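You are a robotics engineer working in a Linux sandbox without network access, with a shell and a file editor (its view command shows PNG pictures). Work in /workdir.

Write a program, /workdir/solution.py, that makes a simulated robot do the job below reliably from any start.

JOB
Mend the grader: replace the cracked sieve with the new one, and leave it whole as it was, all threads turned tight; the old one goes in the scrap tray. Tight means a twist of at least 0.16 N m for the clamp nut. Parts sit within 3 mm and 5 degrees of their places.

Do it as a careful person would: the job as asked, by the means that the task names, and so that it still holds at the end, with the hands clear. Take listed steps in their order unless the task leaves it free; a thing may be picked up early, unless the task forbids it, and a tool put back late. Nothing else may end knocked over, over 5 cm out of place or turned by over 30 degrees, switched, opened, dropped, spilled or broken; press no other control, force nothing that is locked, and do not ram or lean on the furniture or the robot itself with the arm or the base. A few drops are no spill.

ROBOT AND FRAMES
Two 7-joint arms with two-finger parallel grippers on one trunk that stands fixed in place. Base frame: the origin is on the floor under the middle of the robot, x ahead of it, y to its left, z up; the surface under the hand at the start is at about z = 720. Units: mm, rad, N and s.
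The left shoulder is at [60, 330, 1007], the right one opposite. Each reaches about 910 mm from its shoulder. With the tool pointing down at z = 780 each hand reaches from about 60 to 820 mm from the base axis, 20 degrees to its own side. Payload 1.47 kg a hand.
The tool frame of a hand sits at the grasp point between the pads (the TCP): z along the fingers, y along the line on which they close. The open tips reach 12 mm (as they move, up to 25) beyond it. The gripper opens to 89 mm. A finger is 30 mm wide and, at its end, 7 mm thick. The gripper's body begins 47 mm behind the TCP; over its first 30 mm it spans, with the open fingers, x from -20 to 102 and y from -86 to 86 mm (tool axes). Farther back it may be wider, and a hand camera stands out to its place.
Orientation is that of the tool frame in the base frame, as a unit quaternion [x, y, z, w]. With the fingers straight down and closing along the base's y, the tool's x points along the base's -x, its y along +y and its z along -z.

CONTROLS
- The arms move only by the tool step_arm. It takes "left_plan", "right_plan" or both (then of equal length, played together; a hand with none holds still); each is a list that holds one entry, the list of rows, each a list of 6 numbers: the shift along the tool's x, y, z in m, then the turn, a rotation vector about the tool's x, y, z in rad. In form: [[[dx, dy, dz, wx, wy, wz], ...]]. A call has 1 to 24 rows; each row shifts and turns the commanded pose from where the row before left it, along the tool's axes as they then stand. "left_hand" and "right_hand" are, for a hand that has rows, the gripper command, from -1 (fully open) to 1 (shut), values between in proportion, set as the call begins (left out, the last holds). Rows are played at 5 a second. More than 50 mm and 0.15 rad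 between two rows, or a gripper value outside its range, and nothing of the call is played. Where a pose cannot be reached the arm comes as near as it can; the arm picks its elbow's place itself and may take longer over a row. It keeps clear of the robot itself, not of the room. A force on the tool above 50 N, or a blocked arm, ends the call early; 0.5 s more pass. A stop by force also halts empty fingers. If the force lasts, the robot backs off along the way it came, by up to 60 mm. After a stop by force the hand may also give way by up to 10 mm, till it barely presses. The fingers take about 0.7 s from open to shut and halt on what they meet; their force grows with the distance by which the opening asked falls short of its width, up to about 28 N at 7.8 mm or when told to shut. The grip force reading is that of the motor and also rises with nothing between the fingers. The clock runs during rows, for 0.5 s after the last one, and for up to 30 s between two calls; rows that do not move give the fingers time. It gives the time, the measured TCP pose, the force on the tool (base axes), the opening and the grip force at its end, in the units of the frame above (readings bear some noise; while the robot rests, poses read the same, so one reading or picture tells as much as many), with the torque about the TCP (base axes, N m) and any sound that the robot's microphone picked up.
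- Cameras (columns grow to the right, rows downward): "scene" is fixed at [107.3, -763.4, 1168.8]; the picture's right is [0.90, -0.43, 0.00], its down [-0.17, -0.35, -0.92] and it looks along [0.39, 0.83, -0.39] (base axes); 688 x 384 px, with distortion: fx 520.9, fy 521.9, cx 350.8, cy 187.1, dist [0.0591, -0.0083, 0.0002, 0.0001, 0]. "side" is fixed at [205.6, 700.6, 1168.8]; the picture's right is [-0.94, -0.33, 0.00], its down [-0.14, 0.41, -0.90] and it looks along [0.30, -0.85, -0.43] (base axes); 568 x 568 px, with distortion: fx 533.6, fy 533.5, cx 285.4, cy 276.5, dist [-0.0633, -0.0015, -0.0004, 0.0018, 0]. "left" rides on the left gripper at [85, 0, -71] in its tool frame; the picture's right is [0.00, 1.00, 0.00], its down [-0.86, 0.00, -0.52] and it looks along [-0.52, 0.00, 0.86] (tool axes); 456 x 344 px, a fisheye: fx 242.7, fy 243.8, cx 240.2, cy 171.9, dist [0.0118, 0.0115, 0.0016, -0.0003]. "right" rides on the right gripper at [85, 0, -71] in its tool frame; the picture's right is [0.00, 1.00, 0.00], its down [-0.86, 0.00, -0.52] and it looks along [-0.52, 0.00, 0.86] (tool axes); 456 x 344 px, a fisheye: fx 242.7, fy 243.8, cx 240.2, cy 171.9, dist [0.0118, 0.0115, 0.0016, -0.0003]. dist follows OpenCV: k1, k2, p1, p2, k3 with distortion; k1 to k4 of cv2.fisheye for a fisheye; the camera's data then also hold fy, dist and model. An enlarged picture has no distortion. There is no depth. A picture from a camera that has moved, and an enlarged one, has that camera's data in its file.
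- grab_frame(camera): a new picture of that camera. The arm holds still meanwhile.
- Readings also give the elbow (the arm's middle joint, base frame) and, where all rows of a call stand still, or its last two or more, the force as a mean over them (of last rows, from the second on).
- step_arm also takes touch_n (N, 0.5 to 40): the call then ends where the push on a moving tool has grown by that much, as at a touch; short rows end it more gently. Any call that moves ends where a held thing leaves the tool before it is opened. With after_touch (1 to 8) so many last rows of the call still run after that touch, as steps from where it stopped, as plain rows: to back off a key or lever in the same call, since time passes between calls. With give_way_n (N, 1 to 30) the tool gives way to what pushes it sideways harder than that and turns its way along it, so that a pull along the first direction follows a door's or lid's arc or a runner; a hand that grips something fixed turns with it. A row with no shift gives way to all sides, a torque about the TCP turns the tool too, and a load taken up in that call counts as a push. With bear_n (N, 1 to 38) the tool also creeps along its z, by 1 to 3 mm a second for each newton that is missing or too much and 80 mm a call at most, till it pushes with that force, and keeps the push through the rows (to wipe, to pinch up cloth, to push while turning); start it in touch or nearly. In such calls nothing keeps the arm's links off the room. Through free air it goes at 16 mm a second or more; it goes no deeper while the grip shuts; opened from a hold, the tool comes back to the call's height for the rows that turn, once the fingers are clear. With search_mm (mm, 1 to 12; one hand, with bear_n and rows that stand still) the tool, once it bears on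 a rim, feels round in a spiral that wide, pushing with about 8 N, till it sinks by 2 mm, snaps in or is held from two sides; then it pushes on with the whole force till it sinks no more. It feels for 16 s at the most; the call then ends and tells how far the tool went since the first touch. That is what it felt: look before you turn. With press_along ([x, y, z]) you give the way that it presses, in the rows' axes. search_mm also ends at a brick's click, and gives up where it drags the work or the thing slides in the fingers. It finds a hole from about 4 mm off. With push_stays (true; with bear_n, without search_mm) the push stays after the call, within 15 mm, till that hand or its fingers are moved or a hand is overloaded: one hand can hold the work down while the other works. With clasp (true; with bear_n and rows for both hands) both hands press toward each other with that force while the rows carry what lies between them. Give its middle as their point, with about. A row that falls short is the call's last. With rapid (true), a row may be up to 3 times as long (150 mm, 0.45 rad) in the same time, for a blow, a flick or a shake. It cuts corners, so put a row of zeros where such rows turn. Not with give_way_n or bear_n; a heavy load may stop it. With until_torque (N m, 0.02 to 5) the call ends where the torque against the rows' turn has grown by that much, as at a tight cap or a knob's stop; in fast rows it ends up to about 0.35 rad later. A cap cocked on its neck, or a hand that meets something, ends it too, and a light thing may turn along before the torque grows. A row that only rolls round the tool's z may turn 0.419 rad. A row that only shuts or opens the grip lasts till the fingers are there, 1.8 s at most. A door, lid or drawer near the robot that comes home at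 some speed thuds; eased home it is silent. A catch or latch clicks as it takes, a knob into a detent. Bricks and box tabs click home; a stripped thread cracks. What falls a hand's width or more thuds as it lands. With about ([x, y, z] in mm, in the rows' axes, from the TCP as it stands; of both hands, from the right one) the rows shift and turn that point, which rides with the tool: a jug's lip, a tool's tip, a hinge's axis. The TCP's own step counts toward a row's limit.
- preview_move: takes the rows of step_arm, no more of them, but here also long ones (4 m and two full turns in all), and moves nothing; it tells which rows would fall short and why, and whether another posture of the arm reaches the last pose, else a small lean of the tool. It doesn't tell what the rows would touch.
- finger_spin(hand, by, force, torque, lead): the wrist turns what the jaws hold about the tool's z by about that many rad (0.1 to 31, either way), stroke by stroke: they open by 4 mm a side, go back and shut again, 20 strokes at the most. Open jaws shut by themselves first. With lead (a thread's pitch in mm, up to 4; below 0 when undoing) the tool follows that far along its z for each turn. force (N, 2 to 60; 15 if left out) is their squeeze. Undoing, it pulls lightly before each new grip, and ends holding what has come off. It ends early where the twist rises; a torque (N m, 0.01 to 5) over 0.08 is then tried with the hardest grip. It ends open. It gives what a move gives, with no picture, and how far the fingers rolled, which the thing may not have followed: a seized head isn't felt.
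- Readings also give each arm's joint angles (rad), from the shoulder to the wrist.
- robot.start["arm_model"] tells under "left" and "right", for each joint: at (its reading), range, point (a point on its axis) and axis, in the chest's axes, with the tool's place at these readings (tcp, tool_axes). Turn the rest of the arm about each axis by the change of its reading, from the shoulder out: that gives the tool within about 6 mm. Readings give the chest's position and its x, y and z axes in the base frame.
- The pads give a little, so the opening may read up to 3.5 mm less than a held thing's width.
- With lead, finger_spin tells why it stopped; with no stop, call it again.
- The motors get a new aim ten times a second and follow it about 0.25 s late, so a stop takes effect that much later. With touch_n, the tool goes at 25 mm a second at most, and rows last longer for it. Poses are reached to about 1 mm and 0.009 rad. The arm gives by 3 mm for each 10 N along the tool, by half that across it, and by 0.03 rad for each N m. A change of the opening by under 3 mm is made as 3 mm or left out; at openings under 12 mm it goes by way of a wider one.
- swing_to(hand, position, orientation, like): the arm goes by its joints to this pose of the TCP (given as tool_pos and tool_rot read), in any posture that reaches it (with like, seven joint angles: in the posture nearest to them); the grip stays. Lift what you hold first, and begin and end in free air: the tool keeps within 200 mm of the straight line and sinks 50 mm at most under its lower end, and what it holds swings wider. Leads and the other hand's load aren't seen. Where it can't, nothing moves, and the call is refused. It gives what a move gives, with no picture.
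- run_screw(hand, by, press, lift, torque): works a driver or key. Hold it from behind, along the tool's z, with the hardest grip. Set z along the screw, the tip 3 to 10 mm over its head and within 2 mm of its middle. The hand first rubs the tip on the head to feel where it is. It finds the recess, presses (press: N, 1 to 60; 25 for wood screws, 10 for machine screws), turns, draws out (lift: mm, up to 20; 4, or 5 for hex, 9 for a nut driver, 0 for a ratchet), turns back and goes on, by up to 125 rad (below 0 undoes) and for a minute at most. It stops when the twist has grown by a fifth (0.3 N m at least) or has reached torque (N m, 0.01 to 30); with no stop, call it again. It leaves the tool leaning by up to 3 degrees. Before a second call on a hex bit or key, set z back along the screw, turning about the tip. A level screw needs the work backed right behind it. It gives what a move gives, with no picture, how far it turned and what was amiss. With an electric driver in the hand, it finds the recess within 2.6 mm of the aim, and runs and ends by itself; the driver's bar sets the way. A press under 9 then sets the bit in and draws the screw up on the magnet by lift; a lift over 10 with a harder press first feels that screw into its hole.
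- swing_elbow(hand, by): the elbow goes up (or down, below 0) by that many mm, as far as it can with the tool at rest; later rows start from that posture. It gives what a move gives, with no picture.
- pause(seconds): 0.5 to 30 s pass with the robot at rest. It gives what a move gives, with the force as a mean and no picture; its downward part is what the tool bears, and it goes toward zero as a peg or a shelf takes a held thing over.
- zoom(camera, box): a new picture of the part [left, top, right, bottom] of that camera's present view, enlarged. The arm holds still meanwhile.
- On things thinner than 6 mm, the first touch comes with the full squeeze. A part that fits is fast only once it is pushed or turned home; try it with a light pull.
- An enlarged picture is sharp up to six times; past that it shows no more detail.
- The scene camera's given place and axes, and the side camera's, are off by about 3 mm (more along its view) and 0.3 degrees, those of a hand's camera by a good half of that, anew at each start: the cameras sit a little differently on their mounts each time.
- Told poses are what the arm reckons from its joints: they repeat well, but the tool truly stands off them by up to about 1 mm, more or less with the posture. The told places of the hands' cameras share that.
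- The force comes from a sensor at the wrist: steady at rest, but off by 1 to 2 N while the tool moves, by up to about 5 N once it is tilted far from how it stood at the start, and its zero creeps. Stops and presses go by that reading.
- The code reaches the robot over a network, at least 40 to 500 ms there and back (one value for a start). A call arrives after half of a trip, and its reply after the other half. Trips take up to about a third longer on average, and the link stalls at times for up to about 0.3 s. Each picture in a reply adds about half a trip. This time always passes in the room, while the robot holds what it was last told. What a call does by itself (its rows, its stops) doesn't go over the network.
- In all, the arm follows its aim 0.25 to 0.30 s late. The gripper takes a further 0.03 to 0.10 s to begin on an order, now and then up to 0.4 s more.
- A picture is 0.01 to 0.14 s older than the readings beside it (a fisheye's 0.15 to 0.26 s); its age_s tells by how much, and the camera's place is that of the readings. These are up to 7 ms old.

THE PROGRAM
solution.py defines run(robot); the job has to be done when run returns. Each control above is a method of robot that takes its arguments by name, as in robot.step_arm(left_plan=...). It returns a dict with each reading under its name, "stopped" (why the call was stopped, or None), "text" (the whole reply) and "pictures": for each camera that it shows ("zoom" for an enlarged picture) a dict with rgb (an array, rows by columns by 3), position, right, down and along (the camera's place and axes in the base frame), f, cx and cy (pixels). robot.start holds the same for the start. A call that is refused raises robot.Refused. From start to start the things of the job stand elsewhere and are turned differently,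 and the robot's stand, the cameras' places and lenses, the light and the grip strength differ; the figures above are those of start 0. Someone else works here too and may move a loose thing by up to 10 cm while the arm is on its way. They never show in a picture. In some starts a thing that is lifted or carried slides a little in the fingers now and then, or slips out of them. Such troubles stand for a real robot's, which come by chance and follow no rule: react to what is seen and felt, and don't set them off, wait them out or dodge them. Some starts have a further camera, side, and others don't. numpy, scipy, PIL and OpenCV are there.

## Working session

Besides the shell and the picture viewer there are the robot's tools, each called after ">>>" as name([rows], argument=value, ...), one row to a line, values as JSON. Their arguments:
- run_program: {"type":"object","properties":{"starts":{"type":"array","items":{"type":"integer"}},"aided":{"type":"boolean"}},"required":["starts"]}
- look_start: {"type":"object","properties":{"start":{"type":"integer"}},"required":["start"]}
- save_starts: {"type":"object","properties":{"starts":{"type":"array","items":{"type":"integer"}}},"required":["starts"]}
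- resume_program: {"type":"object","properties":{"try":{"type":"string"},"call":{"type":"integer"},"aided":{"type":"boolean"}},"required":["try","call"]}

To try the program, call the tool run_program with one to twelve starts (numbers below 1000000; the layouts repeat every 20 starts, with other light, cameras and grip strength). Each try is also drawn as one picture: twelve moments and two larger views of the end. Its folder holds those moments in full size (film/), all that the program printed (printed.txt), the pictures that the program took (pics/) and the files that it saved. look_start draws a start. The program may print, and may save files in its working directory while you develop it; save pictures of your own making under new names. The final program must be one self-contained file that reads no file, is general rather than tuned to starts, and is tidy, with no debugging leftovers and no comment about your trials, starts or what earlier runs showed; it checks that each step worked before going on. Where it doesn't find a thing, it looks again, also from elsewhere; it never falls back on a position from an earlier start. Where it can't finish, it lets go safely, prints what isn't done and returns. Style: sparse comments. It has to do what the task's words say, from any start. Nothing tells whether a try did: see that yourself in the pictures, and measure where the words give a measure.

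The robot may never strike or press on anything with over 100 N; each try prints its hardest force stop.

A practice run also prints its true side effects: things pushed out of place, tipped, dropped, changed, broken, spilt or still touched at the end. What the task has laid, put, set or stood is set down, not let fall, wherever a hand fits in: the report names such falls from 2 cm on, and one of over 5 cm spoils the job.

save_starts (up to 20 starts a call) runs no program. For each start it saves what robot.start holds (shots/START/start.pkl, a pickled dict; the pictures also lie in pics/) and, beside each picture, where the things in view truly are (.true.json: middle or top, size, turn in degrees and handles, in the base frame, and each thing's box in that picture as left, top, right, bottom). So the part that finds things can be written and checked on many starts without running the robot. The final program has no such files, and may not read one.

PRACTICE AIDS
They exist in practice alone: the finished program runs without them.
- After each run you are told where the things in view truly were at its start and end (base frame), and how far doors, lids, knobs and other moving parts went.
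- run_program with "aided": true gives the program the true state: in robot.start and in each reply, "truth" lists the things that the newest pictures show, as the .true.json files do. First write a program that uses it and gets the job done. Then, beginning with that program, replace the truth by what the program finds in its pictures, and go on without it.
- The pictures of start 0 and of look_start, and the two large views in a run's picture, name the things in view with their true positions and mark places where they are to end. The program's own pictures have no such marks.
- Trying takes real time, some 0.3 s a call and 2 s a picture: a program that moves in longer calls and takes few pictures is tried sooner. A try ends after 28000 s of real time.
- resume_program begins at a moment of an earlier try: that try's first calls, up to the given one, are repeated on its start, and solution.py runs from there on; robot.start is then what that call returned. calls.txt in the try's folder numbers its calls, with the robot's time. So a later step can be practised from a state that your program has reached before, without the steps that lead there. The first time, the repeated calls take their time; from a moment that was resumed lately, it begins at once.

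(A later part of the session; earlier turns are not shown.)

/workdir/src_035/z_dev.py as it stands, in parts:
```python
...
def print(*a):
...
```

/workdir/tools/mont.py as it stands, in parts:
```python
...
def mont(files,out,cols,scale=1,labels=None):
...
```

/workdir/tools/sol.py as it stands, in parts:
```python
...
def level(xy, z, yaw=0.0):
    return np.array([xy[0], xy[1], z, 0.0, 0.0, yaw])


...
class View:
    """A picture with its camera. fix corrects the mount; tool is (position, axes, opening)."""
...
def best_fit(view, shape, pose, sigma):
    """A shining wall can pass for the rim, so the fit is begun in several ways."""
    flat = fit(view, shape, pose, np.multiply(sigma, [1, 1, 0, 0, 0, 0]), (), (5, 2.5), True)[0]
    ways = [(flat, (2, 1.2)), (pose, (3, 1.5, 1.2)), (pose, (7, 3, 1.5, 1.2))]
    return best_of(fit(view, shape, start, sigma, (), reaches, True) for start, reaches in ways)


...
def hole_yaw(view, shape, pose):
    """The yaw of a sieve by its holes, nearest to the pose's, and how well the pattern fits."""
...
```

>>> run_program(starts=[1000,1021,1042,1063,1084,1105,1126,1147,1168,1189,1210,1231])

```text
start 1000: the program ran to its end; ended at 609 s after 322 calls; force stops 0; side effects: none; picture: runs/035_start1000/film.png
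truly, at the start (base frame, mm): green sieve middle [507.0, -100.0, 759.0], turned -90.0 degrees; blue sieve middle [507.0, -100.0, 780.0], turned -90.0 degrees; new sieve middle [407.0, -279.0, 733.0], turned 169.0 degrees; red sieve middle [507.0, -100.0, 822.0], turned -90.0 degrees; grader lid middle [507.0, -100.0, 844.0], turned -90.0 degrees; clamp nut middle [507.0, -100.0, 869.0], turned -90.0 degrees; cracked sieve middle [507.0, -100.0, 801.0], turned -90.0 degrees; scrap tray top [424.0, 149.0, 724.0], turned -106.0 degrees; scrap tray middle [424.0, 149.0, 737.0], turned -106.0 degrees; spindle middle [597.0, 325.0, 765.0], turned -90.0 degrees; grader base middle [507.0, -100.0, 795.0], turned -90.0 degrees; thumb nut middle [447.0, 330.0, 728.0], turned -90.0 degrees; die block middle [597.0, 365.0, 738.0], turned -90.0 degrees; red plug middle [394.0, -446.0, 726.0], turned 0.0 degrees; thumb nut middle [447.0, 410.0, 728.0], turned -90.0 degrees; cup die middle [597.0, 410.0, 756.0], turned -90.0 degrees
truly, at the end (base frame, mm): green sieve middle [507.0, -100.0, 759.0], turned -90.0 degrees; blue sieve middle [507.0, -100.0, 780.0], turned -90.0 degrees; new sieve middle [507.0, -100.0, 801.0], turned -90.0 degrees; red sieve middle [506.0, -100.0, 822.0], turned -91.0 degrees; grader lid middle [506.0, -100.0, 844.0], turned -91.0 degrees; clamp nut middle [507.0, -100.0, 868.0], turned 44.0 degrees; cracked sieve middle [427.0, 151.0, 737.0], turned -65.0 degrees; scrap tray top [424.0, 149.0, 724.0], turned -106.0 degrees; red plug middle [394.0, -446.0, 726.0], turned 0.0 degrees; thumb nut middle [447.0, 410.0, 728.0], turned -90.0 degrees; black plug middle [347.0, -556.0, 726.0], turned 0.0 degrees; thumb nut middle [447.0, 330.0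, 728.0], turned -90.0 degrees; blue plug middle [488.0, -474.0, 726.0], turned 0.0 degrees; spindle middle [597.0, 325.0, 765.0], turned -90.0 degrees; cup die middle [597.0, 410.0, 756.0], turned -90.0 degrees; green plug middle [441.0, -647.0, 726.0], turned 0.0 degrees
The grader is mended.

start 1021: the program ran to its end; ended at 644 s after 309 calls; force stops 0; side effects: none; picture: runs/035_start1021/film.png
truly, at the start (base frame, mm): green sieve middle [607.0, 50.0, 759.0], turned -90.0 degrees; blue sieve middle [607.0, 50.0, 780.0], turned -90.0 degrees; new sieve middle [506.0, -111.0, 733.0], turned -163.0 degrees; red sieve middle [607.0, 50.0, 822.0], turned -90.0 degrees; grader lid middle [607.0, 50.0, 844.0], turned -90.0 degrees; clamp nut middle [607.0, 50.0, 869.0], turned -90.0 degrees; cracked sieve middle [607.0, 50.0, 801.0], turned -90.0 degrees; scrap tray top [706.0, 242.0, 724.0], turned -87.0 degrees; grader base middle [607.0, 50.0, 795.0], turned -90.0 degrees; red plug middle [494.0, -296.0, 726.0], turned 0.0 degrees; blue plug middle [588.0, -324.0, 726.0], turned 0.0 degrees; black plug middle [447.0, -406.0, 726.0], turned 0.0 degrees; thumb nut middle [547.0, 480.0, 728.0], turned -90.0 degrees
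truly, at the end (base frame, mm): green sieve middle [606.0, 51.0, 759.0], turned -92.0 degrees; blue sieve middle [606.0, 51.0, 780.0], turned -92.0 degrees; new sieve middle [606.0, 51.0, 801.0], turned -91.0 degrees; red sieve middle [606.0, 52.0, 822.0], turned -92.0 degrees; grader lid middle [606.0, 52.0, 844.0], turned -91.0 degrees; clamp nut middle [606.0, 51.0, 868.0], turned 48.0 degrees; cracked sieve middle [708.0, 244.0, 737.0], turned -66.0 degrees; scrap tray top [706.0, 242.0, 724.0], turned -87.0 degrees; black plug middle [447.0, -406.0, 726.0], turned 0.0 degrees; red plug middle [494.0, -296.0, 726.0], turned 0.0 degrees; thumb nut middle [547.0, 480.0, 728.0], turned -90.0 degrees; green plug middle [541.0, -496.0, 726.0], turned 0.0 degrees; thumb nut middle [547.0, 560.0, 728.0], turned -90.0 degrees; blue plug middle [588.0, -324.0, 726.0], turned 0.0 degrees; spindle middle [697.0, 475.0, 765.0], turned -90.0 degrees
The grader is mended.

start 1042: the program ran to its end; ended at 634 s after 313 calls; force stops 0; side effects: none; picture: runs/035_start1042/film.png
truly, at the start (base frame, mm): green sieve middle [557.0, -100.0, 759.0], turned -90.0 degrees; blue sieve middle [557.0, -100.0, 780.0], turned -90.0 degrees; new sieve middle [539.0, -283.0, 733.0], turned 38.0 degrees; red sieve middle [557.0, -100.0, 822.0], turned -90.0 degrees; grader lid middle [557.0, -100.0, 844.0], turned -90.0 degrees; clamp nut middle [557.0, -100.0, 869.0], turned -90.0 degrees; cracked sieve middle [557.0, -100.0, 801.0], turned -90.0 degrees; scrap tray top [594.0, 114.0, 724.0], turned -55.0 degrees; red plug middle [444.0, -446.0, 726.0], turned 0.0 degrees; blue plug middle [538.0, -474.0, 726.0], turned 0.0 degrees; scrap tray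 middle [594.0, 114.0, 737.0], turned -55.0 degrees; black plug middle [397.0, -556.0, 726.0], turned 0.0 degrees; thumb nut middle [497.0, 330.0, 728.0], turned -90.0 degrees; spindle middle [647.0, 325.0, 765.0], turned -90.0 degrees; grader base middle [557.0, -100.0, 795.0], turned -90.0 degrees; thumb nut middle [497.0, 410.0, 728.0], turned -90.0 degrees
truly, at the end (base frame, mm): green sieve middle [557.0, -101.0, 759.0], turned -91.0 degrees; blue sieve middle [557.0, -101.0, 780.0], turned -91.0 degrees; new sieve middle [558.0, -102.0, 801.0], turned -93.0 degrees; red sieve middle [557.0, -100.0, 822.0], turned -92.0 degrees; grader lid middle [557.0, -101.0, 844.0], turned -92.0 degrees; clamp nut middle [557.0, -101.0, 868.0], turned 45.0 degrees; cracked sieve middle [597.0, 116.0, 737.0], turned -71.0 degrees; scrap tray top [594.0, 114.0, 724.0], turned -55.0 degrees; red plug middle [444.0, -446.0, 726.0], turned 0.0 degrees; black plug middle [397.0, -556.0, 726.0], turned 0.0 degrees; thumb nut middle [497.0, 410.0, 728.0], turned -90.0 degrees; thumb nut middle [497.0, 330.0, 728.0], turned -90.0 degrees; blue plug middle [538.0, -474.0, 726.0], turned 0.0 degrees; green plug middle [491.0, -647.0, 726.0], turned 0.0 degrees; spindle middle [647.0, 325.0, 765.0], turned -90.0 degrees; cup die middle [647.0, 410.0, 756.0], turned -90.0 degrees
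The grader is mended.

start 1063: the program ran to its end; ended at 622 s after 318 calls; force stops 0; side effects: none; picture: runs/035_start1063/film.png
truly, at the start (base frame, mm): green sieve middle [507.0, 100.0, 759.0], turned -90.0 degrees; blue sieve middle [507.0, 100.0, 780.0], turned -90.0 degrees; new sieve middle [420.0, -80.0, 733.0], turned -98.0 degrees; red sieve middle [507.0, 100.0, 822.0], turned -90.0 degrees; grader lid middle [507.0, 100.0, 844.0], turned -90.0 degrees; clamp nut middle [507.0, 100.0, 869.0], turned -90.0 degrees; cracked sieve middle [507.0, 100.0, 801.0], turned -90.0 degrees; scrap tray top [505.0, 317.0, 724.0], turned -56.0 degrees; scrap tray middle [505.0, 317.0, 737.0], turned -56.0 degrees; grader base middle [507.0, 100.0, 795.0], turned -90.0 degrees; red plug middle [394.0, -246.0, 726.0], turned 0.0 degrees; blue plug middle [488.0, -274.0, 726.0], turned 0.0 degrees; thumb nut middle [447.0, 530.0, 728.0], turned -90.0 degrees; spindle middle [597.0, 525.0, 765.0], turned -90.0 degrees
truly, at the end (base frame, mm): green sieve middle [507.0, 100.0, 759.0], turned -90.0 degrees; blue sieve middle [507.0, 100.0, 780.0], turned -90.0 degrees; new sieve middle [508.0, 100.0, 801.0], turned -90.0 degrees; red sieve middle [507.0, 99.0, 822.0], turned -90.0 degrees; grader lid middle [507.0, 99.0, 844.0], turned -90.0 degrees; clamp nut middle [507.0, 100.0, 868.0], turned 19.0 degrees; cracked sieve middle [506.0, 320.0, 737.0], turned -64.0 degrees; scrap tray top [505.0, 317.0, 724.0], turned -56.0 degrees; black plug middle [347.0, -356.0, 726.0], turned 0.0 degrees; green plug middle [441.0, -447.0, 726.0], turned 0.0 degrees; thumb nut middle [447.0, 530.0, 728.0], turned -90.0 degrees; red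 plug middle [394.0, -246.0, 726.0], turned 0.0 degrees; scrap tray middle [505.0, 317.0, 737.0], turned -56.0 degrees; thumb nut middle [447.0, 610.0, 728.0], turned -90.0 degrees; blue plug middle [488.0, -274.0, 726.0], turned 0.0 degrees; spindle middle [597.0, 525.0, 765.0], turned -90.0 degrees
Looking again: the lid is not where it was.
The grader is mended.

start 1084: the program ran to its end; ended at 592 s after 318 calls; force stops 0; side effects: none; picture: runs/035_start1084/film.png
truly, at the start (base frame, mm): green sieve middle [607.0, 50.0, 759.0], turned -90.0 degrees; blue sieve middle [607.0, 50.0, 780.0], turned -90.0 degrees; new sieve middle [560.0, -116.0, 733.0], turned 122.0 degrees; red sieve middle [607.0, 50.0, 822.0], turned -90.0 degrees; grader lid middle [607.0, 50.0, 844.0], turned -90.0 degrees; clamp nut middle [607.0, 50.0, 869.0], turned -90.0 degrees; cracked sieve middle [607.0, 50.0, 801.0], turned -90.0 degrees; scrap tray top [586.0, 278.0, 724.0], turned -119.0 degrees; scrap tray middle [586.0, 278.0, 737.0], turned -119.0 degrees; grader base middle [607.0, 50.0, 795.0], turned -90.0 degrees; red plug middle [494.0, -296.0, 726.0], turned 0.0 degrees; thumb nut middle [547.0, 480.0, 728.0], turned -90.0 degrees
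truly, at the end (base frame, mm): green sieve middle [607.0, 50.0, 759.0], turned -90.0 degrees; blue sieve middle [607.0, 51.0, 780.0], turned -89.0 degrees; new sieve middle [608.0, 50.0, 801.0], turned -88.0 degrees; red sieve middle [607.0, 49.0, 822.0], turned -90.0 degrees; grader lid middle [607.0, 49.0, 844.0], turned -90.0 degrees; clamp nut middle [607.0, 50.0, 868.0], turned 48.0 degrees; cracked sieve middle [590.0, 281.0, 737.0], turned -76.0 degrees; scrap tray top [583.0, 277.0, 724.0], turned -119.0 degrees; black plug middle [447.0, -406.0, 726.0], turned 0.0 degrees; red plug middle [494.0, -296.0, 726.0], turned 0.0 degrees; thumb nut middle [547.0, 480.0, 728.0], turned -90.0 degrees; green plug middle [541.0, -497.0, 726.0], turned 0.0 degrees; thumb nut middle [547.0, 560.0, 728.0], turned -90.0 degrees; blue plug middle [588.0, -324.0, 726.0], turned 0.0 degrees; scrap tray middle [583.0, 277.0, 737.0], turned -119.0 degrees; spindle middle [697.0, 475.0, 765.0], turned -90.0 degrees
The grader is mended.

start 1105: the program ran to its end; ended at 647 s after 325 calls; force stops 0; side effects: none; picture: runs/035_start1105/film.png
truly, at the start (base frame, mm): green sieve middle [607.0, -100.0, 759.0], turned -90.0 degrees; blue sieve middle [607.0, -100.0, 780.0], turned -90.0 degrees; new sieve middle [586.0, -285.0, 733.0], turned -95.0 degrees; red sieve middle [607.0, -100.0, 822.0], turned -90.0 degrees; grader lid middle [607.0, -100.0, 844.0], turned -90.0 degrees; clamp nut middle [607.0, -100.0, 869.0], turned -90.0 degrees; cracked sieve middle [607.0, -100.0, 801.0], turned -90.0 degrees; scrap tray top [616.0, 163.0, 724.0], turned -95.0 degrees; grader base middle [607.0, -100.0, 795.0], turned -90.0 degrees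; red plug middle [494.0, -446.0, 726.0], turned 0.0 degrees; scrap tray middle [616.0, 163.0, 737.0], turned -95.0 degrees
truly, at the end (base frame, mm): green sieve middle [607.0, -100.0, 759.0], turned -90.0 degrees; blue sieve middle [607.0, -100.0, 780.0], turned -90.0 degrees; new sieve middle [607.0, -100.0, 801.0], turned -90.0 degrees; red sieve middle [608.0, -100.0, 822.0], turned -91.0 degrees; grader lid middle [607.0, -100.0, 844.0], turned -90.0 degrees; clamp nut middle [607.0, -100.0, 868.0], turned 42.0 degrees; cracked sieve middle [617.0, 163.0, 737.0], turned -71.0 degrees; scrap tray top [616.0, 163.0, 724.0], turned -95.0 degrees; red plug middle [494.0, -446.0, 726.0], turned 0.0 degrees; black plug middle [447.0, -556.0, 726.0], turned 0.0 degrees; thumb nut middle [547.0, 410.0, 728.0], turned -90.0 degrees; thumb nut middle [547.0, 330.0, 728.0], turned -90.0 degrees; blue plug middle [588.0, -474.0, 726.0], turned 0.0 degrees; green plug middle [541.0, -647.0, 726.0], turned 0.0 degrees; spindle middle [697.0, 325.0, 765.0], turned -90.0 degrees; cup die middle [697.0, 410.0, 756.0], turned -90.0 degrees
The grader is mended.

start 1126: the program ran to its end; ended at 684 s after 328 calls; force stops 0; side effects: none; picture: runs/035_start1126/film.png
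truly, at the start (base frame, mm): green sieve middle [557.0, -50.0, 759.0], turned -90.0 degrees; blue sieve middle [557.0, -50.0, 780.0], turned -90.0 degrees; new sieve middle [526.0, -248.0, 733.0], turned -154.0 degrees; red sieve middle [557.0, -50.0, 822.0], turned -90.0 degrees; grader lid middle [557.0, -50.0, 844.0], turned -90.0 degrees; clamp nut middle [557.0, -50.0, 869.0], turned -90.0 degrees; cracked sieve middle [557.0, -50.0, 801.0], turned -90.0 degrees; scrap tray top [480.0, 197.0, 724.0], turned -109.0 degrees; scrap tray middle [480.0, 197.0, 737.0], turned -109.0 degrees; grader base middle [557.0, -50.0, 795.0], turned -90.0 degrees; red plug middle [444.0, -396.0, 726.0], turned 0.0 degrees; thumb nut middle [497.0, 380.0, 728.0], turned -90.0 degrees; spindle middle [647.0, 375.0, 765.0], turned -90.0 degrees; blue plug middle [538.0, -424.0, 726.0], turned 0.0 degrees; thumb nut middle [497.0, 460.0, 728.0], turned -90.0 degrees; black plug middle [397.0, -506.0, 726.0], turned 0.0 degrees
truly, at the end (base frame, mm): green sieve middle [557.0, -50.0, 759.0], turned -90.0 degrees; blue sieve middle [557.0, -50.0, 780.0], turned -90.0 degrees; new sieve middle [558.0, -51.0, 801.0], turned -92.0 degrees; red sieve middle [557.0, -50.0, 822.0], turned -90.0 degrees; grader lid middle [558.0, -51.0, 844.0], turned -90.0 degrees; clamp nut middle [557.0, -50.0, 868.0], turned 21.0 degrees; cracked sieve middle [481.0, 198.0, 737.0], turned -70.0 degrees; scrap tray top [480.0, 197.0, 724.0], turned -109.0 degrees; black plug middle [397.0, -506.0, 726.0], turned 0.0 degrees; red plug middle [444.0, -396.0, 726.0], turned 0.0 degrees; thumb nut middle [497.0, 460.0, 728.0], turned -90.0 degrees; thumb nut middle [497.0, 380.0, 728.0], turned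 -90.0 degrees; blue plug middle [538.0, -424.0, 726.0], turned 0.0 degrees; green plug middle [491.0, -597.0, 726.0], turned 0.0 degrees; spindle middle [647.0, 375.0, 765.0], turned -90.0 degrees; scrap tray middle [480.0, 197.0, 737.0], turned -109.0 degrees
Looking again: the new sieve is not where it was.
The grader is mended.

start 1147: the program ran to its end; ended at 720 s after 327 calls; force stops 0; side effects: none; picture: runs/035_start1147/film.png
truly, at the start (base frame, mm): green sieve middle [507.0, 0.0, 759.0], turned -90.0 degrees; blue sieve middle [507.0, 0.0, 780.0], turned -90.0 degrees; new sieve middle [543.0, -207.0, 733.0], turned -109.0 degrees; red sieve middle [507.0, 0.0, 822.0], turned -90.0 degrees; grader lid middle [507.0, 0.0, 844.0], turned -90.0 degrees; clamp nut middle [507.0, 0.0, 869.0], turned -90.0 degrees; cracked sieve middle [507.0, 0.0, 801.0], turned -90.0 degrees; scrap tray top [619.0, 234.0, 724.0], turned -72.0 degrees; grader base middle [507.0, 0.0, 795.0], turned -90.0 degrees; red plug middle [394.0, -346.0, 726.0], turned 0.0 degrees; blue plug middle [488.0, -374.0, 726.0], turned 0.0 degrees; black plug middle [347.0, -456.0, 726.0], turned 0.0 degrees
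truly, at the end (base frame, mm): green sieve middle [507.0, 0.0, 759.0], turned -90.0 degrees; blue sieve middle [507.0, 0.0, 780.0], turned -90.0 degrees; new sieve middle [507.0, 0.0, 801.0], turned -86.0 degrees; red sieve middle [507.0, 0.0, 822.0], turned -90.0 degrees; grader lid middle [507.0, 0.0, 844.0], turned -89.0 degrees; clamp nut middle [507.0, 0.0, 868.0], turned 27.0 degrees; cracked sieve middle [619.0, 236.0, 737.0], turned -64.0 degrees; scrap tray top [619.0, 234.0, 724.0], turned -72.0 degrees; black plug middle [347.0, -456.0, 726.0], turned 0.0 degrees; red plug middle [394.0, -346.0, 726.0], turned 0.0 degrees; thumb nut middle [447.0, 430.0, 728.0], turned -90.0 degrees; thumb nut middle [447.0, 510.0, 728.0], turned -90.0 degrees; green plug middle [441.0, -547.0, 726.0], turned 0.0 degrees; blue plug middle [488.0, -374.0, 726.0], turned 0.0 degrees; spindle middle [597.0, 425.0, 765.0], turned -90.0 degrees; cup die middle [597.0, 510.0, 756.0], turned -90.0 degrees
The grader is mended.

start 1168: the program ran to its end; ended at 664 s after 312 calls; force stops 0; side effects: none; picture: runs/035_start1168/film.png
truly, at the start (base frame, mm): green sieve middle [507.0, 50.0, 759.0], turned -90.0 degrees; blue sieve middle [507.0, 50.0, 780.0], turned -90.0 degrees; new sieve middle [513.0, -142.0, 733.0], turned 142.0 degrees; red sieve middle [507.0, 50.0, 822.0], turned -90.0 degrees; grader lid middle [507.0, 50.0, 844.0], turned -90.0 degrees; clamp nut middle [507.0, 50.0, 869.0], turned -90.0 degrees; cracked sieve middle [507.0, 50.0, 801.0], turned -90.0 degrees; scrap tray top [536.0, 288.0, 724.0], turned -69.0 degrees; red plug middle [394.0, -296.0, 726.0], turned 0.0 degrees; blue plug middle [488.0, -324.0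, 726.0], turned 0.0 degrees; scrap tray middle [536.0, 288.0, 737.0], turned -69.0 degrees; grader base middle [507.0, 50.0, 795.0], turned -90.0 degrees; black plug middle [347.0, -406.0, 726.0], turned 0.0 degrees; spindle middle [597.0, 475.0, 765.0], turned -90.0 degrees; thumb nut middle [447.0, 480.0, 728.0], turned -90.0 degrees; green plug middle [441.0, -497.0, 726.0], turned 0.0 degrees
truly, at the end (base frame, mm): green sieve middle [507.0, 50.0, 759.0], turned -90.0 degrees; blue sieve middle [507.0, 50.0, 780.0], turned -90.0 degrees; new sieve middle [507.0, 49.0, 801.0], turned -90.0 degrees; red sieve middle [508.0, 50.0, 822.0], turned -90.0 degrees; grader lid middle [508.0, 50.0, 844.0], turned -90.0 degrees; clamp nut middle [507.0, 50.0, 868.0], turned 30.0 degrees; cracked sieve middle [538.0, 288.0, 737.0], turned -64.0 degrees; scrap tray top [536.0, 288.0, 724.0], turned -69.0 degrees; black plug middle [347.0, -406.0, 726.0], turned 0.0 degrees; thumb nut middle [447.0, 480.0, 728.0], turned -90.0 degrees; green plug middle [441.0, -497.0, 726.0], turned 0.0 degrees; red plug middle [394.0, -296.0, 726.0], turned 0.0 degrees; thumb nut middle [447.0, 560.0, 728.0], turned -90.0 degrees; blue plug middle [488.0, -324.0, 726.0], turned 0.0 degrees; spindle middle [597.0, 475.0, 765.0], turned -90.0 degrees; scrap tray middle [536.0, 288.0, 737.0], turned -69.0 degrees
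The grader is mended.

start 1189: the program ran to its end; ended at 623 s after 311 calls; force stops 0; side effects: none; picture: runs/035_start1189/film.png
truly, at the start (base frame, mm): green sieve middle [607.0, -50.0, 759.0], turned -90.0 degrees; blue sieve middle [607.0, -50.0, 780.0], turned -90.0 degrees; new sieve middle [528.0, -236.0, 733.0], turned -33.0 degrees; red sieve middle [607.0, -50.0, 822.0], turned -90.0 degrees; grader lid middle [607.0, -50.0, 844.0], turned -90.0 degrees; clamp nut middle [607.0, -50.0, 869.0], turned -90.0 degrees; cracked sieve middle [607.0, -50.0, 801.0], turned -90.0 degrees; scrap tray top [654.0, 194.0, 724.0], turned -53.0 degrees; scrap tray middle [654.0, 194.0, 737.0], turned -53.0 degrees; thumb nut middle [547.0, 380.0, 728.0], turned -90.0 degrees; red plug middle [494.0, -396.0, 726.0], turned 0.0 degrees; spindle middle [697.0, 375.0, 765.0], turned -90.0 degrees; grader base middle [607.0, -50.0, 795.0], turned -90.0 degrees; thumb nut middle [547.0, 460.0, 728.0], turned -90.0 degrees; blue plug middle [588.0, -424.0, 726.0], turned 0.0 degrees; black plug middle [447.0, -506.0, 726.0], turned 0.0 degrees
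truly, at the end (base frame, mm): green sieve middle [607.0, -50.0, 759.0], turned -90.0 degrees; blue sieve middle [607.0, -50.0, 780.0], turned -90.0 degrees; new sieve middle [608.0, -50.0, 801.0], turned -90.0 degrees; red sieve middle [608.0, -50.0, 822.0], turned -90.0 degrees; grader lid middle [608.0, -50.0, 844.0], turned -91.0 degrees; clamp nut middle [607.0, -50.0, 868.0], turned 47.0 degrees; cracked sieve middle [658.0, 195.0, 737.0], turned -72.0 degrees; scrap tray top [654.0, 194.0, 724.0], turned -53.0 degrees; black plug middle [447.0, -506.0, 726.0], turned 0.0 degrees; red plug middle [494.0, -396.0, 726.0], turned 0.0 degrees; thumb nut middle [547.0, 460.0, 728.0], turned -90.0 degrees; thumb nut middle [547.0, 380.0, 728.0], turned -90.0 degrees; blue plug middle [588.0, -424.0, 726.0], turned 0.0 degrees; green plug middle [541.0, -597.0, 726.0], turned 0.0 degrees; spindle middle [697.0, 375.0, 765.0], turned -90.0 degrees; cup die middle [697.0, 460.0, 756.0], turned -90.0 degrees
The grader is mended.

start 1210: the program ran to its end; ended at 630 s after 324 calls; force stops 0; side effects: none; picture: runs/035_start1210/film.png
truly, at the start (base frame, mm): green sieve middle [507.0, 50.0, 759.0], turned -90.0 degrees; blue sieve middle [507.0, 50.0, 780.0], turned -90.0 degrees; new sieve middle [508.0, -163.0, 733.0], turned 131.0 degrees; red sieve middle [507.0, 50.0, 822.0], turned -90.0 degrees; grader lid middle [507.0, 50.0, 844.0], turned -90.0 degrees; clamp nut middle [507.0, 50.0, 869.0], turned -90.0 degrees; cracked sieve middle [507.0, 50.0, 801.0], turned -90.0 degrees; scrap tray top [497.0, 294.0, 724.0], turned -126.0 degrees; scrap tray middle [497.0, 294.0, 737.0], turned -126.0 degrees; spindle middle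 [597.0, 475.0, 765.0], turned -90.0 degrees; red plug middle [394.0, -296.0, 726.0], turned 0.0 degrees; blue plug middle [488.0, -324.0, 726.0], turned 0.0 degrees; thumb nut middle [447.0, 480.0, 728.0], turned -90.0 degrees; grader base middle [507.0, 50.0, 795.0], turned -90.0 degrees; die block middle [597.0, 515.0, 738.0], turned -90.0 degrees; thumb nut middle [447.0, 560.0, 728.0], turned -90.0 degrees
truly, at the end (base frame, mm): green sieve middle [507.0, 50.0, 759.0], turned -90.0 degrees; blue sieve middle [507.0, 50.0, 780.0], turned -90.0 degrees; new sieve middle [506.0, 50.0, 801.0], turned -91.0 degrees; red sieve middle [507.0, 50.0, 822.0], turned -90.0 degrees; grader lid middle [507.0, 50.0, 844.0], turned -89.0 degrees; clamp nut middle [507.0, 50.0, 868.0], turned 52.0 degrees; cracked sieve middle [499.0, 295.0, 737.0], turned -76.0 degrees; scrap tray top [497.0, 294.0, 724.0], turned -126.0 degrees; black plug middle [347.0, -406.0, 726.0], turned 0.0 degrees; thumb nut middle [447.0, 480.0, 728.0], turned -90.0 degrees; green plug middle [441.0, -497.0, 726.0], turned 0.0 degrees; red plug middle [394.0, -296.0, 726.0], turned 0.0 degrees; thumb nut middle [447.0, 560.0, 728.0], turned -90.0 degrees; blue plug middle [488.0, -324.0, 726.0], turned 0.0 degrees; spindle middle [597.0, 475.0, 765.0], turned -90.0 degrees; scrap tray middle [497.0, 294.0, 737.0], turned -126.0 degrees
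The grader is mended.

start 1231: the program ran to its end; ended at 734 s after 329 calls; force stops 0; side effects: none; picture: runs/035_start1231/film.png
truly, at the start (base frame, mm): green sieve middle [507.0, 0.0, 759.0], turned -90.0 degrees; blue sieve middle [507.0, 0.0, 780.0], turned -90.0 degrees; new sieve middle [438.0, -189.0, 733.0], turned 100.0 degrees; red sieve middle [507.0, 0.0, 822.0], turned -90.0 degrees; grader lid middle [507.0, 0.0, 844.0], turned -90.0 degrees; clamp nut middle [507.0, 0.0, 869.0], turned -90.0 degrees; cracked sieve middle [507.0, 0.0, 801.0], turned -90.0 degrees; scrap tray top [560.0, 235.0, 724.0], turned -50.0 degrees; scrap tray middle [560.0, 235.0, 737.0], turned -50.0 degrees; grader base middle [507.0, 0.0, 795.0], turned -90.0 degrees; spindle middle [597.0, 425.0, 765.0], turned -90.0 degrees; thumb nut middle [447.0, 430.0, 728.0], turned -90.0 degrees; red plug middle [394.0, -346.0, 726.0], turned 0.0 degrees; blue plug middle [488.0, -374.0, 726.0], turned 0.0 degrees; die block middle [597.0, 465.0, 738.0], turned -90.0 degrees; thumb nut middle [447.0, 510.0, 728.0], turned -90.0 degrees
truly, at the end (base frame, mm): green sieve middle [508.0, 1.0, 759.0], turned -91.0 degrees; blue sieve middle [508.0, 1.0, 780.0], turned -91.0 degrees; new sieve middle [508.0, 0.0, 801.0], turned -92.0 degrees; red sieve middle [508.0, 0.0, 822.0], turned -92.0 degrees; grader lid middle [508.0, 1.0, 844.0], turned -88.0 degrees; clamp nut middle [508.0, 1.0, 868.0], turned 29.0 degrees; cracked sieve middle [562.0, 237.0, 737.0], turned -71.0 degrees; scrap tray top [560.0, 235.0, 724.0], turned -50.0 degrees; black plug middle [347.0, -456.0, 726.0], turned 0.0 degrees; red plug middle [394.0, -346.0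, 726.0], turned 0.0 degrees; thumb nut middle [447.0, 430.0, 728.0], turned -90.0 degrees; thumb nut middle [447.0, 510.0, 728.0], turned -90.0 degrees; green plug middle [441.0, -546.0, 726.0], turned 0.0 degrees; blue plug middle [488.0, -374.0, 726.0], turned 0.0 degrees; spindle middle [597.0, 425.0, 765.0], turned -90.0 degrees; cup die middle [597.0, 510.0, 756.0], turned -90.0 degrees
The grader is mended.
```

```bash
cd /workdir; cmp solution.py runs/035_start1000/solution.py && echo same; cat runs/035_*/printed.txt; ls runs/035_start1063 runs/035_start1063/film; ls runs/035_start1063/pics | head -80 | tr '\n' ' '
```

```text
same
The grader is mended.
The grader is mended.
The grader is mended.
Looking again: the lid is not where it was.
The grader is mended.
The grader is mended.
The grader is mended.
Looking again: the new sieve is not where it was.
The grader is mended.
The grader is mended.
The grader is mended.
The grader is mended.
The grader is mended.
The grader is mended.
runs/035_start1063:
calls.txt
film
film.png
pics
printed.txt
solution.py

runs/035_start1063/film:
00_0s.png
01_32s.png
02_57s.png
03_97s.png
04_121s.png
05_152s.png
06_193s.png
07_243s.png
08_302s.png
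09_422s.png
10_529s.png
11_622s.png
000_left.json 000_left.png 000_right.json 000_right.png 000_scene.json 000_scene.png 000_side.json 000_side.png 005_left.json 005_left.png 010_right.json 010_right.png 014_zoom.json 014_zoom.png 017_zoom.json 017_zoom.png 019_zoom.json 019_zoom.png 032_zoom.json 032_zoom.png 035_zoom.json 035_zoom.png 037_zoom.json 037_zoom.png 044_zoom.json 044_zoom.png 049_zoom.json 049_zoom.png 119_zoom.json 119_zoom.png 125_zoom.json 125_zoom.png 129_zoom.json 129_zoom.png 133_zoom.json 133_zoom.png 140_zoom.json 140_zoom.png 147_zoom.json 147_zoom.png 150_zoom.json 150_zoom.png 155_zoom.json 155_zoom.png 163_zoom.json 163_zoom.png 169_zoom.json 169_zoom.png 174_zoom.json 174_zoom.png 178_zoom.json 178_zoom.png 184_left.json 184_left.png 187_zoom.json 187_zoom.png 194_zoom.json 194_zoom.png 199_zoom.json 199_zoom.png 204_zoom.json 204_zoom.png 208_zoom.json 208_zoom.png 214_zoom.json 214_zoom.png 217_zoom.json 217_zoom.png 223_zoom.json 223_zoom.png 228_zoom.json 228_zoom.png 232_zoom.json 232_zoom.png 234_zoom.json 234_zoom.png 241_zoom.json 241_zoom.png 244_zoom.json 244_zoom.png 
```

View /workdir/runs/035_start1063/film.png

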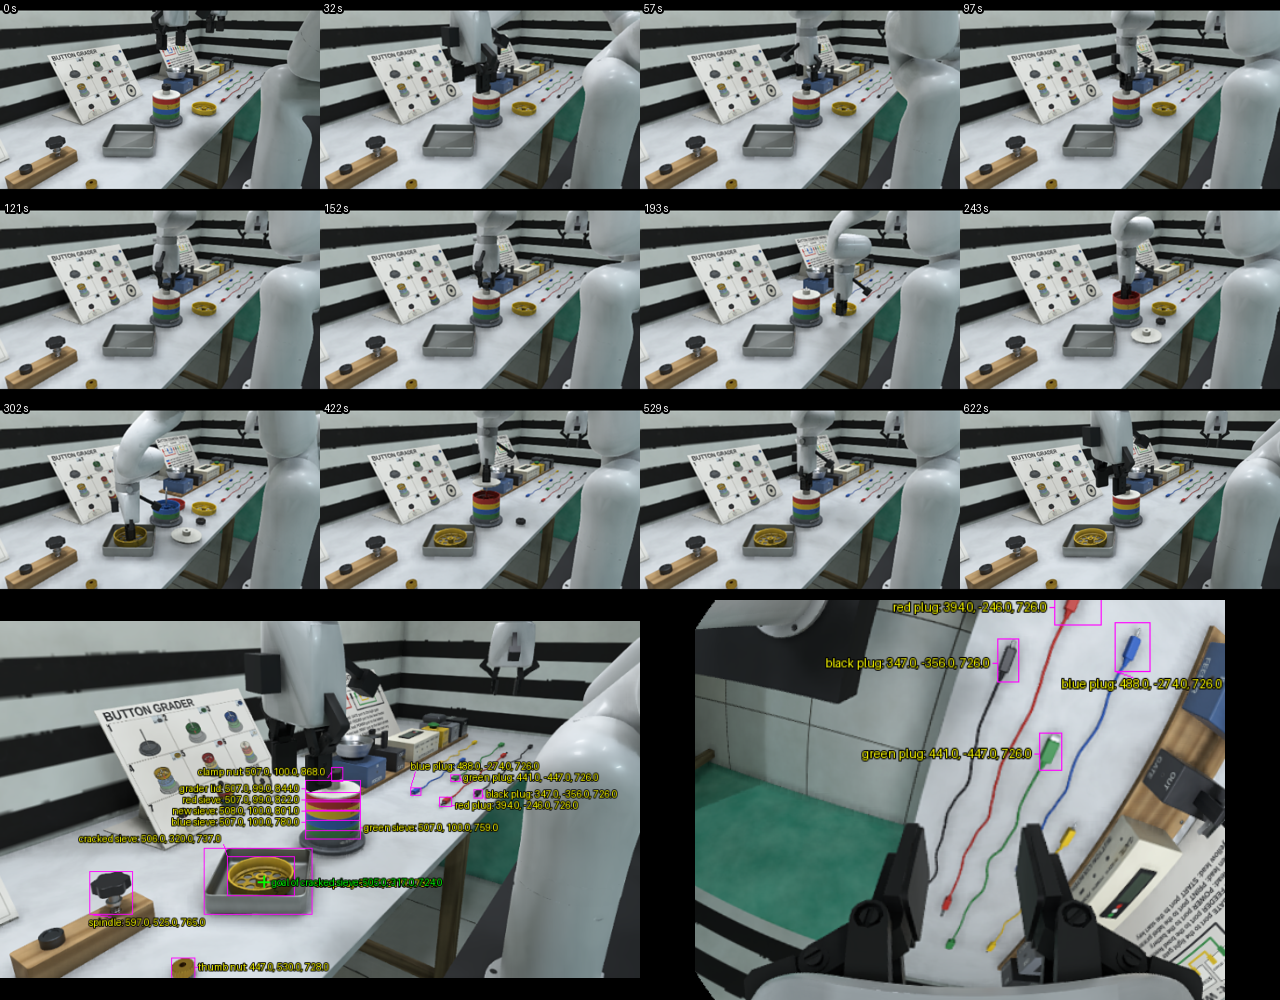

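```bash
cd /workdir; ls runs/035_start1063/pics/*.png | sed 's/.*\///' | tail -22 | tr '\n' ' '; echo; ls runs/035_start1126/pics/*.png | sed 's/.*\///' | tr '\n' ' '; echo;  ls runs/035_start1084/pics/*.png | sed 's/.*\///' | tr '\n' ' '; echo; ls runs/035_start1147/pics/*.png | sed 's/.*\///' | tr '\n' ' '; cat tools/mont.py
```

```text
204_zoom.png 208_zoom.png 214_zoom.png 217_zoom.png 223_zoom.png 228_zoom.png 232_zoom.png 234_zoom.png 241_zoom.png 244_zoom.png 251_zoom.png 254_left.png 256_zoom.png 258_zoom.png 262_zoom.png 267_zoom.png 274_zoom.png 279_zoom.png 284_zoom.png 288_zoom.png 361_zoom.png 363_left.png 
000_left.png 000_right.png 000_scene.png 000_side.png 005_left.png 010_right.png 016_zoom.png 019_zoom.png 021_zoom.png 035_zoom.png 038_zoom.png 040_zoom.png 047_zoom.png 052_zoom.png 122_zoom.png 128_zoom.png 137_zoom.png 141_zoom.png 148_zoom.png 155_zoom.png 158_zoom.png 163_zoom.png 170_zoom.png 177_zoom.png 183_zoom.png 187_zoom.png 193_left.png 195_zoom.png 201_zoom.png 208_zoom.png 211_right.png 213_zoom.png 218_zoom.png 222_zoom.png 226_zoom.png 233_zoom.png 236_zoom.png 243_zoom.png 247_zoom.png 251_zoom.png 257_zoom.png 260_zoom.png 265_zoom.png 269_zoom.png 274_zoom.png 281_zoom.png 288_zoom.png 292_zoom.png 297_zoom.png 370_zoom.png 373_left.png 
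000_left.png 000_right.png 000_scene.png 000_side.png 005_left.png 010_right.png 014_zoom.png 017_zoom.png 019_zoom.png 031_zoom.png 034_zoom.png 036_zoom.png 043_zoom.png 048_zoom.png 116_zoom.png 123_zoom.png 130_zoom.png 135_zoom.png 142_zoom.png 148_zoom.png 152_zoom.png 156_zoom.png 164_zoom.png 171_zoom.png 175_zoom.png 180_zoom.png 185_left.png 187_zoom.png 194_zoom.png 201_zoom.png 205_zoom.png 211_zoom.png 216_zoom.png 219_zoom.png 228_zoom.png 232_zoom.png 237_zoom.png 243_zoom.png 246_zoom.png 252_zoom.png 256_zoom.png 260_zoom.png 268_zoom.png 275_zoom.png 279_zoom.png 284_zoom.png 357_zoom.png 361_left.png 
000_left.png 000_right.png 000_scene.png 000_side.png 005_left.png 011_right.png 017_zoom.png 020_zoom.png 022_zoom.png 036_zoom.png 039_zoom.png 041_zoom.png 049_zoom.png 054_zoom.png 123_zoom.png 130_zoom.png 139_zoom.png 143_zoom.png 156_zoom.png 162_zoom.png 166_zoom.png 170_zoom.png 178_zoom.png 185_zoom.png 190_zoom.png 195_zoom.png 200_left.png 202_zoom.png 209_zoom.png 216_zoom.png 220_zoom.png 224_zoom.png 230_zoom.png 233_zoom.png 238_zoom.png 243_zoom.png 247_zoom.png 254_zoom.png 257_zoom.png 262_zoom.png 266_zoom.png 271_zoom.png 278_zoom.png 286_zoom.png 290_zoom.png 295_zoom.png 298_zoom.png 371_zoom.png 374_left.png import sys, cv2, numpy as np
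def mont(files,out,cols,scale=1,labels=None):
    ims=[cv2.imread(f) if isinstance(f,str) else f for f in files]
    if scale!=1: ims=[cv2.resize(i,None,fx=scale,fy=scale,interpolation=cv2.INTER_AREA if scale<1 else cv2.INTER_CUBIC) for i in ims]
    h=max(i.shape[0] for i in ims); w=max(i.shape[1] for i in ims)
    rows=(len(ims)+cols-1)//cols
    M=np.zeros((rows*h,cols*w,3),np.uint8)
    for k,i in enumerate(ims):
        r,c=divmod(k,cols); M[r*h:r*h+i.shape[0],c*w:c*w+i.shape[1]]=i
        lab=labels[k] if labels else (files[k] if isinstance(files[k],str) else str(k))
        cv2.putText(M,lab[-30:],(c*w+3,r*h+14),0,0.45,(0,0,255),1)
    cv2.imwrite(out,M)
if __name__=='__main__':
    mont(sys.argv[4:],sys.argv[1],int(sys.argv[2]),float(sys.argv[3]))
```

```bash
cd /workdir; python - <<'E'
import sys; sys.path.insert(0,'tools')
from mont import mont
import cv2
fs=[('1063',n) for n in ('150_zoom','251_zoom','254_left','256_zoom')]+[('1126',n) for n in ('010_right','208_zoom','211_right','213_zoom')]+[('1084',n) for n in ('185_left','187_zoom','194_zoom','361_left')]+[('1147',n) for n in ('220_zoom','224_zoom','230_zoom','233_zoom')]
ims=[];L=[]
for s,n in fs:
    i=cv2.imread(f'runs/035_start{s}/pics/{n}.png'); k=340/max(i.shape); ims.append(cv2.resize(i,None,fx=k,fy=k,interpolation=cv2.INTER_AREA)); L.append(s+' '+n)
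mont(ims,'view/a.png',4,1,L)
E
```

```text
(no output)
```

View /workdir/view/a.png

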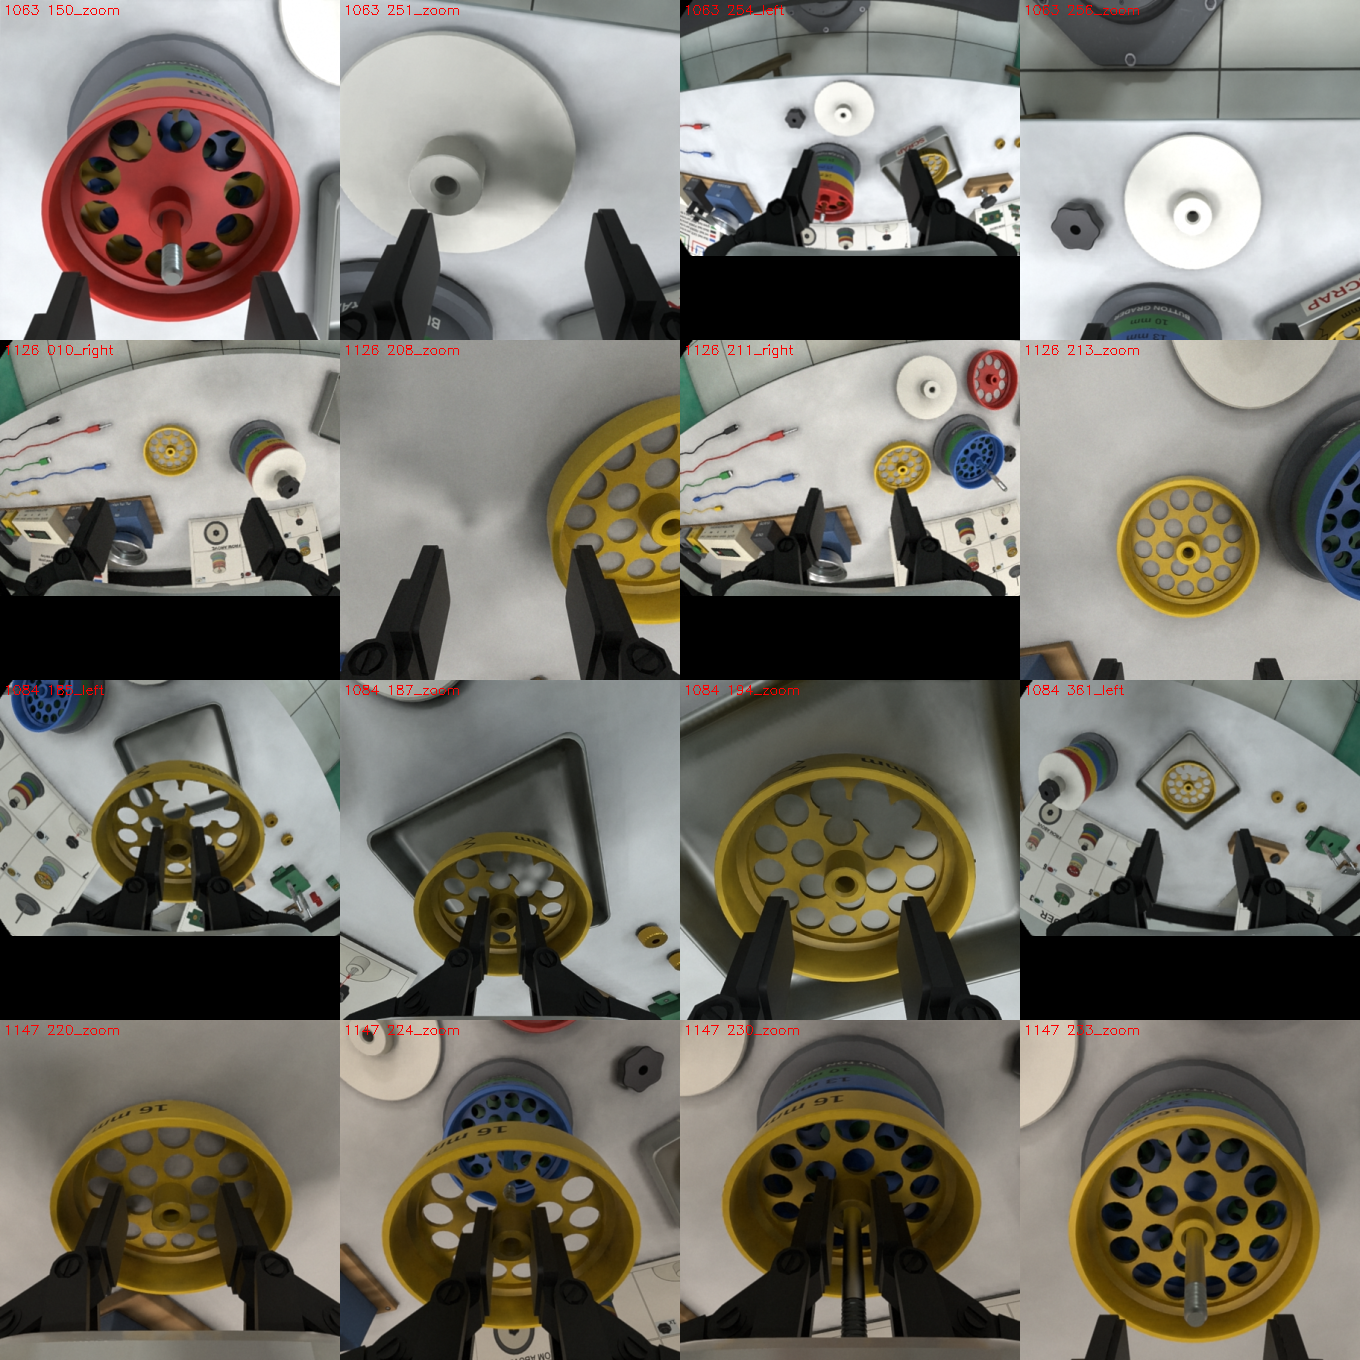

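```bash
cd /workdir; cat > tools/t3.py <<'E'
import sys,json,glob; sys.path.insert(0,'/workdir/tools')
import sol as S, numpy as np, cv2
def load(path):
    d=json.load(open(path[:-4]+'.json')); d={k:np.array(v,float) if isinstance(v,list) else v for k,v in d.items()}
    d['rgb']=cv2.imread(path)[:,:,::-1].copy(); return S.View(d)
run,ax=sys.argv[1],np.array(eval(sys.argv[2]),float)
for a in sys.argv[3:]:
    n,z=a.split(':'); v=load(f'/workdir/runs/{run}/pics/{n}_zoom.png')
    p,s=S.best_fit(v,S.YELLOW,S.level(ax,float(z),-np.pi/2),[3,3,3,.04,.04,0]); y,m=S.hole_yaw(v,S.YELLOW,p)
    print(n,np.round(p[:3],1),round(s,2),round(np.degrees(y),1),round(m,2))
E
python tools/t3.py 035_start1147 "(507,0)" 190:788 195:788 224:884 230:788 233:788; sed -n 190,225p runs/035_start1147/calls.txt | tr '\n' ';'; grep -h -A1 "YELLOW" runs/034_*/log.txt | grep hole_yaw | awk '{print $3,$5}' | head -0
python - <<'E'
import json,glob,re
for d in sorted(glob.glob('/workdir/runs/034_*')+glob.glob('/workdir/runs/030_*')+glob.glob('/workdir/runs/029_*')):
    log=json.load(open(d+'/log.json')); seq=[]
    for n,(name,kw,r) in enumerate(log):
        for t in r.get('truth') or []:
            if t['name']=='new sieve' and 'centre' in t and 798<t['centre'][2]<803:
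                if not seq or seq[-1][1]!=t['yaw']: seq.append((n,t['yaw']))
    print(d[-12:],seq)
E
```

```text
190 [506.6  -1.5 787.6] 1.0 -89.0 0.7
195 [506.8  -1.2 787.9] 0.8 -89.0 0.56
224 [509.1   0.  882.2] 0.8 -89.0 0.67
230 [509.5  -0.8 791. ] 0.78 -87.0 0.64
233 [509.4  -1.1 785.9] 0.97 -87.0 0.79
190 414.3 s step_arm;191 414.6 s zoom;192 416.2 s step_arm;193 418.2 s step_arm;194 418.6 s zoom;195 420.4 s step_arm;196 422.9 s step_arm;197 425.3 s step_arm;198 426.6 s step_arm;199 426.9 s zoom;200 428.7 s step_arm;201 430.8 s step_arm;202 432.8 s step_arm;203 433.2 s zoom;204 434.9 s step_arm;205 437.8 s step_arm;206 440.7 s step_arm;207 441.0 s zoom;208 442.7 s step_arm;209 444.6 s step_arm;210 448.4 s step_arm;211 450.9 s step_arm;212 454.2 s step_arm;213 454.8 s zoom;214 456.4 s step_arm;215 458.5 s step_arm;216 458.8 s zoom;217 460.6 s step_arm;218 463.1 s step_arm;219 465.5 s step_arm;220 466.8 s step_arm;221 467.1 s zoom;222 468.9 s step_arm;223 470.7 s step_arm;224 472.8 s step_arm;225 473.1 s zoom;029_start103 [(179, -90.0)]
029_start111 [(181, -91.0)]
029_start124 [(180, -88.0), (293, -89.0), (298, -88.0)]
029_start138 [(182, -92.0)]
029_start147 [(205, -90.0)]
029_start152 [(189, -91.0)]
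029_start166 [(222, -89.0)]
029_start179 [(186, -91.0), (402, -92.0)]
029_start194 [(185, -88.0)]
029_start200 [(186, -89.0)]
/029_start25 [(190, -90.0)]
/029_start45 [(191, -91.0)]
030_start301 [(182, -88.0)]
030_start302 [(183, -91.0)]
030_start308 [(196, -91.0)]
030_start309 [(185, -90.0)]
030_start310 [(181, -90.0)]
030_start313 [(197, -90.0), (223, -88.0)]
030_start315 [(189, -90.0), (323, -89.0)]
030_start316 []
030_start317 [(194, -90.0)]
030_start331 [(182, -90.0), (307, -89.0)]
030_start339 [(190, -90.0), (318, -91.0), (319, -90.0)]
030_start347 [(185, -88.0), (213, -87.0)]
034_start313 [(211, -91.0)]
034_start316 [(184, -89.0)]
034_start400 [(186, -89.0)]
034_start403 [(195, -89.0), (324, -88.0)]
034_start404 [(203, -87.0), (345, -91.0), (349, -90.0)]
034_start405 [(226, -89.0)]
034_start406 [(186, -91.0), (324, -90.0)]
034_start411 [(192, -90.0)]
034_start412 [(180, -89.0)]
034_start414 [(184, -90.0)]
034_start418 [(208, -91.0)]
034_start419 [(182, -91.0)]
```

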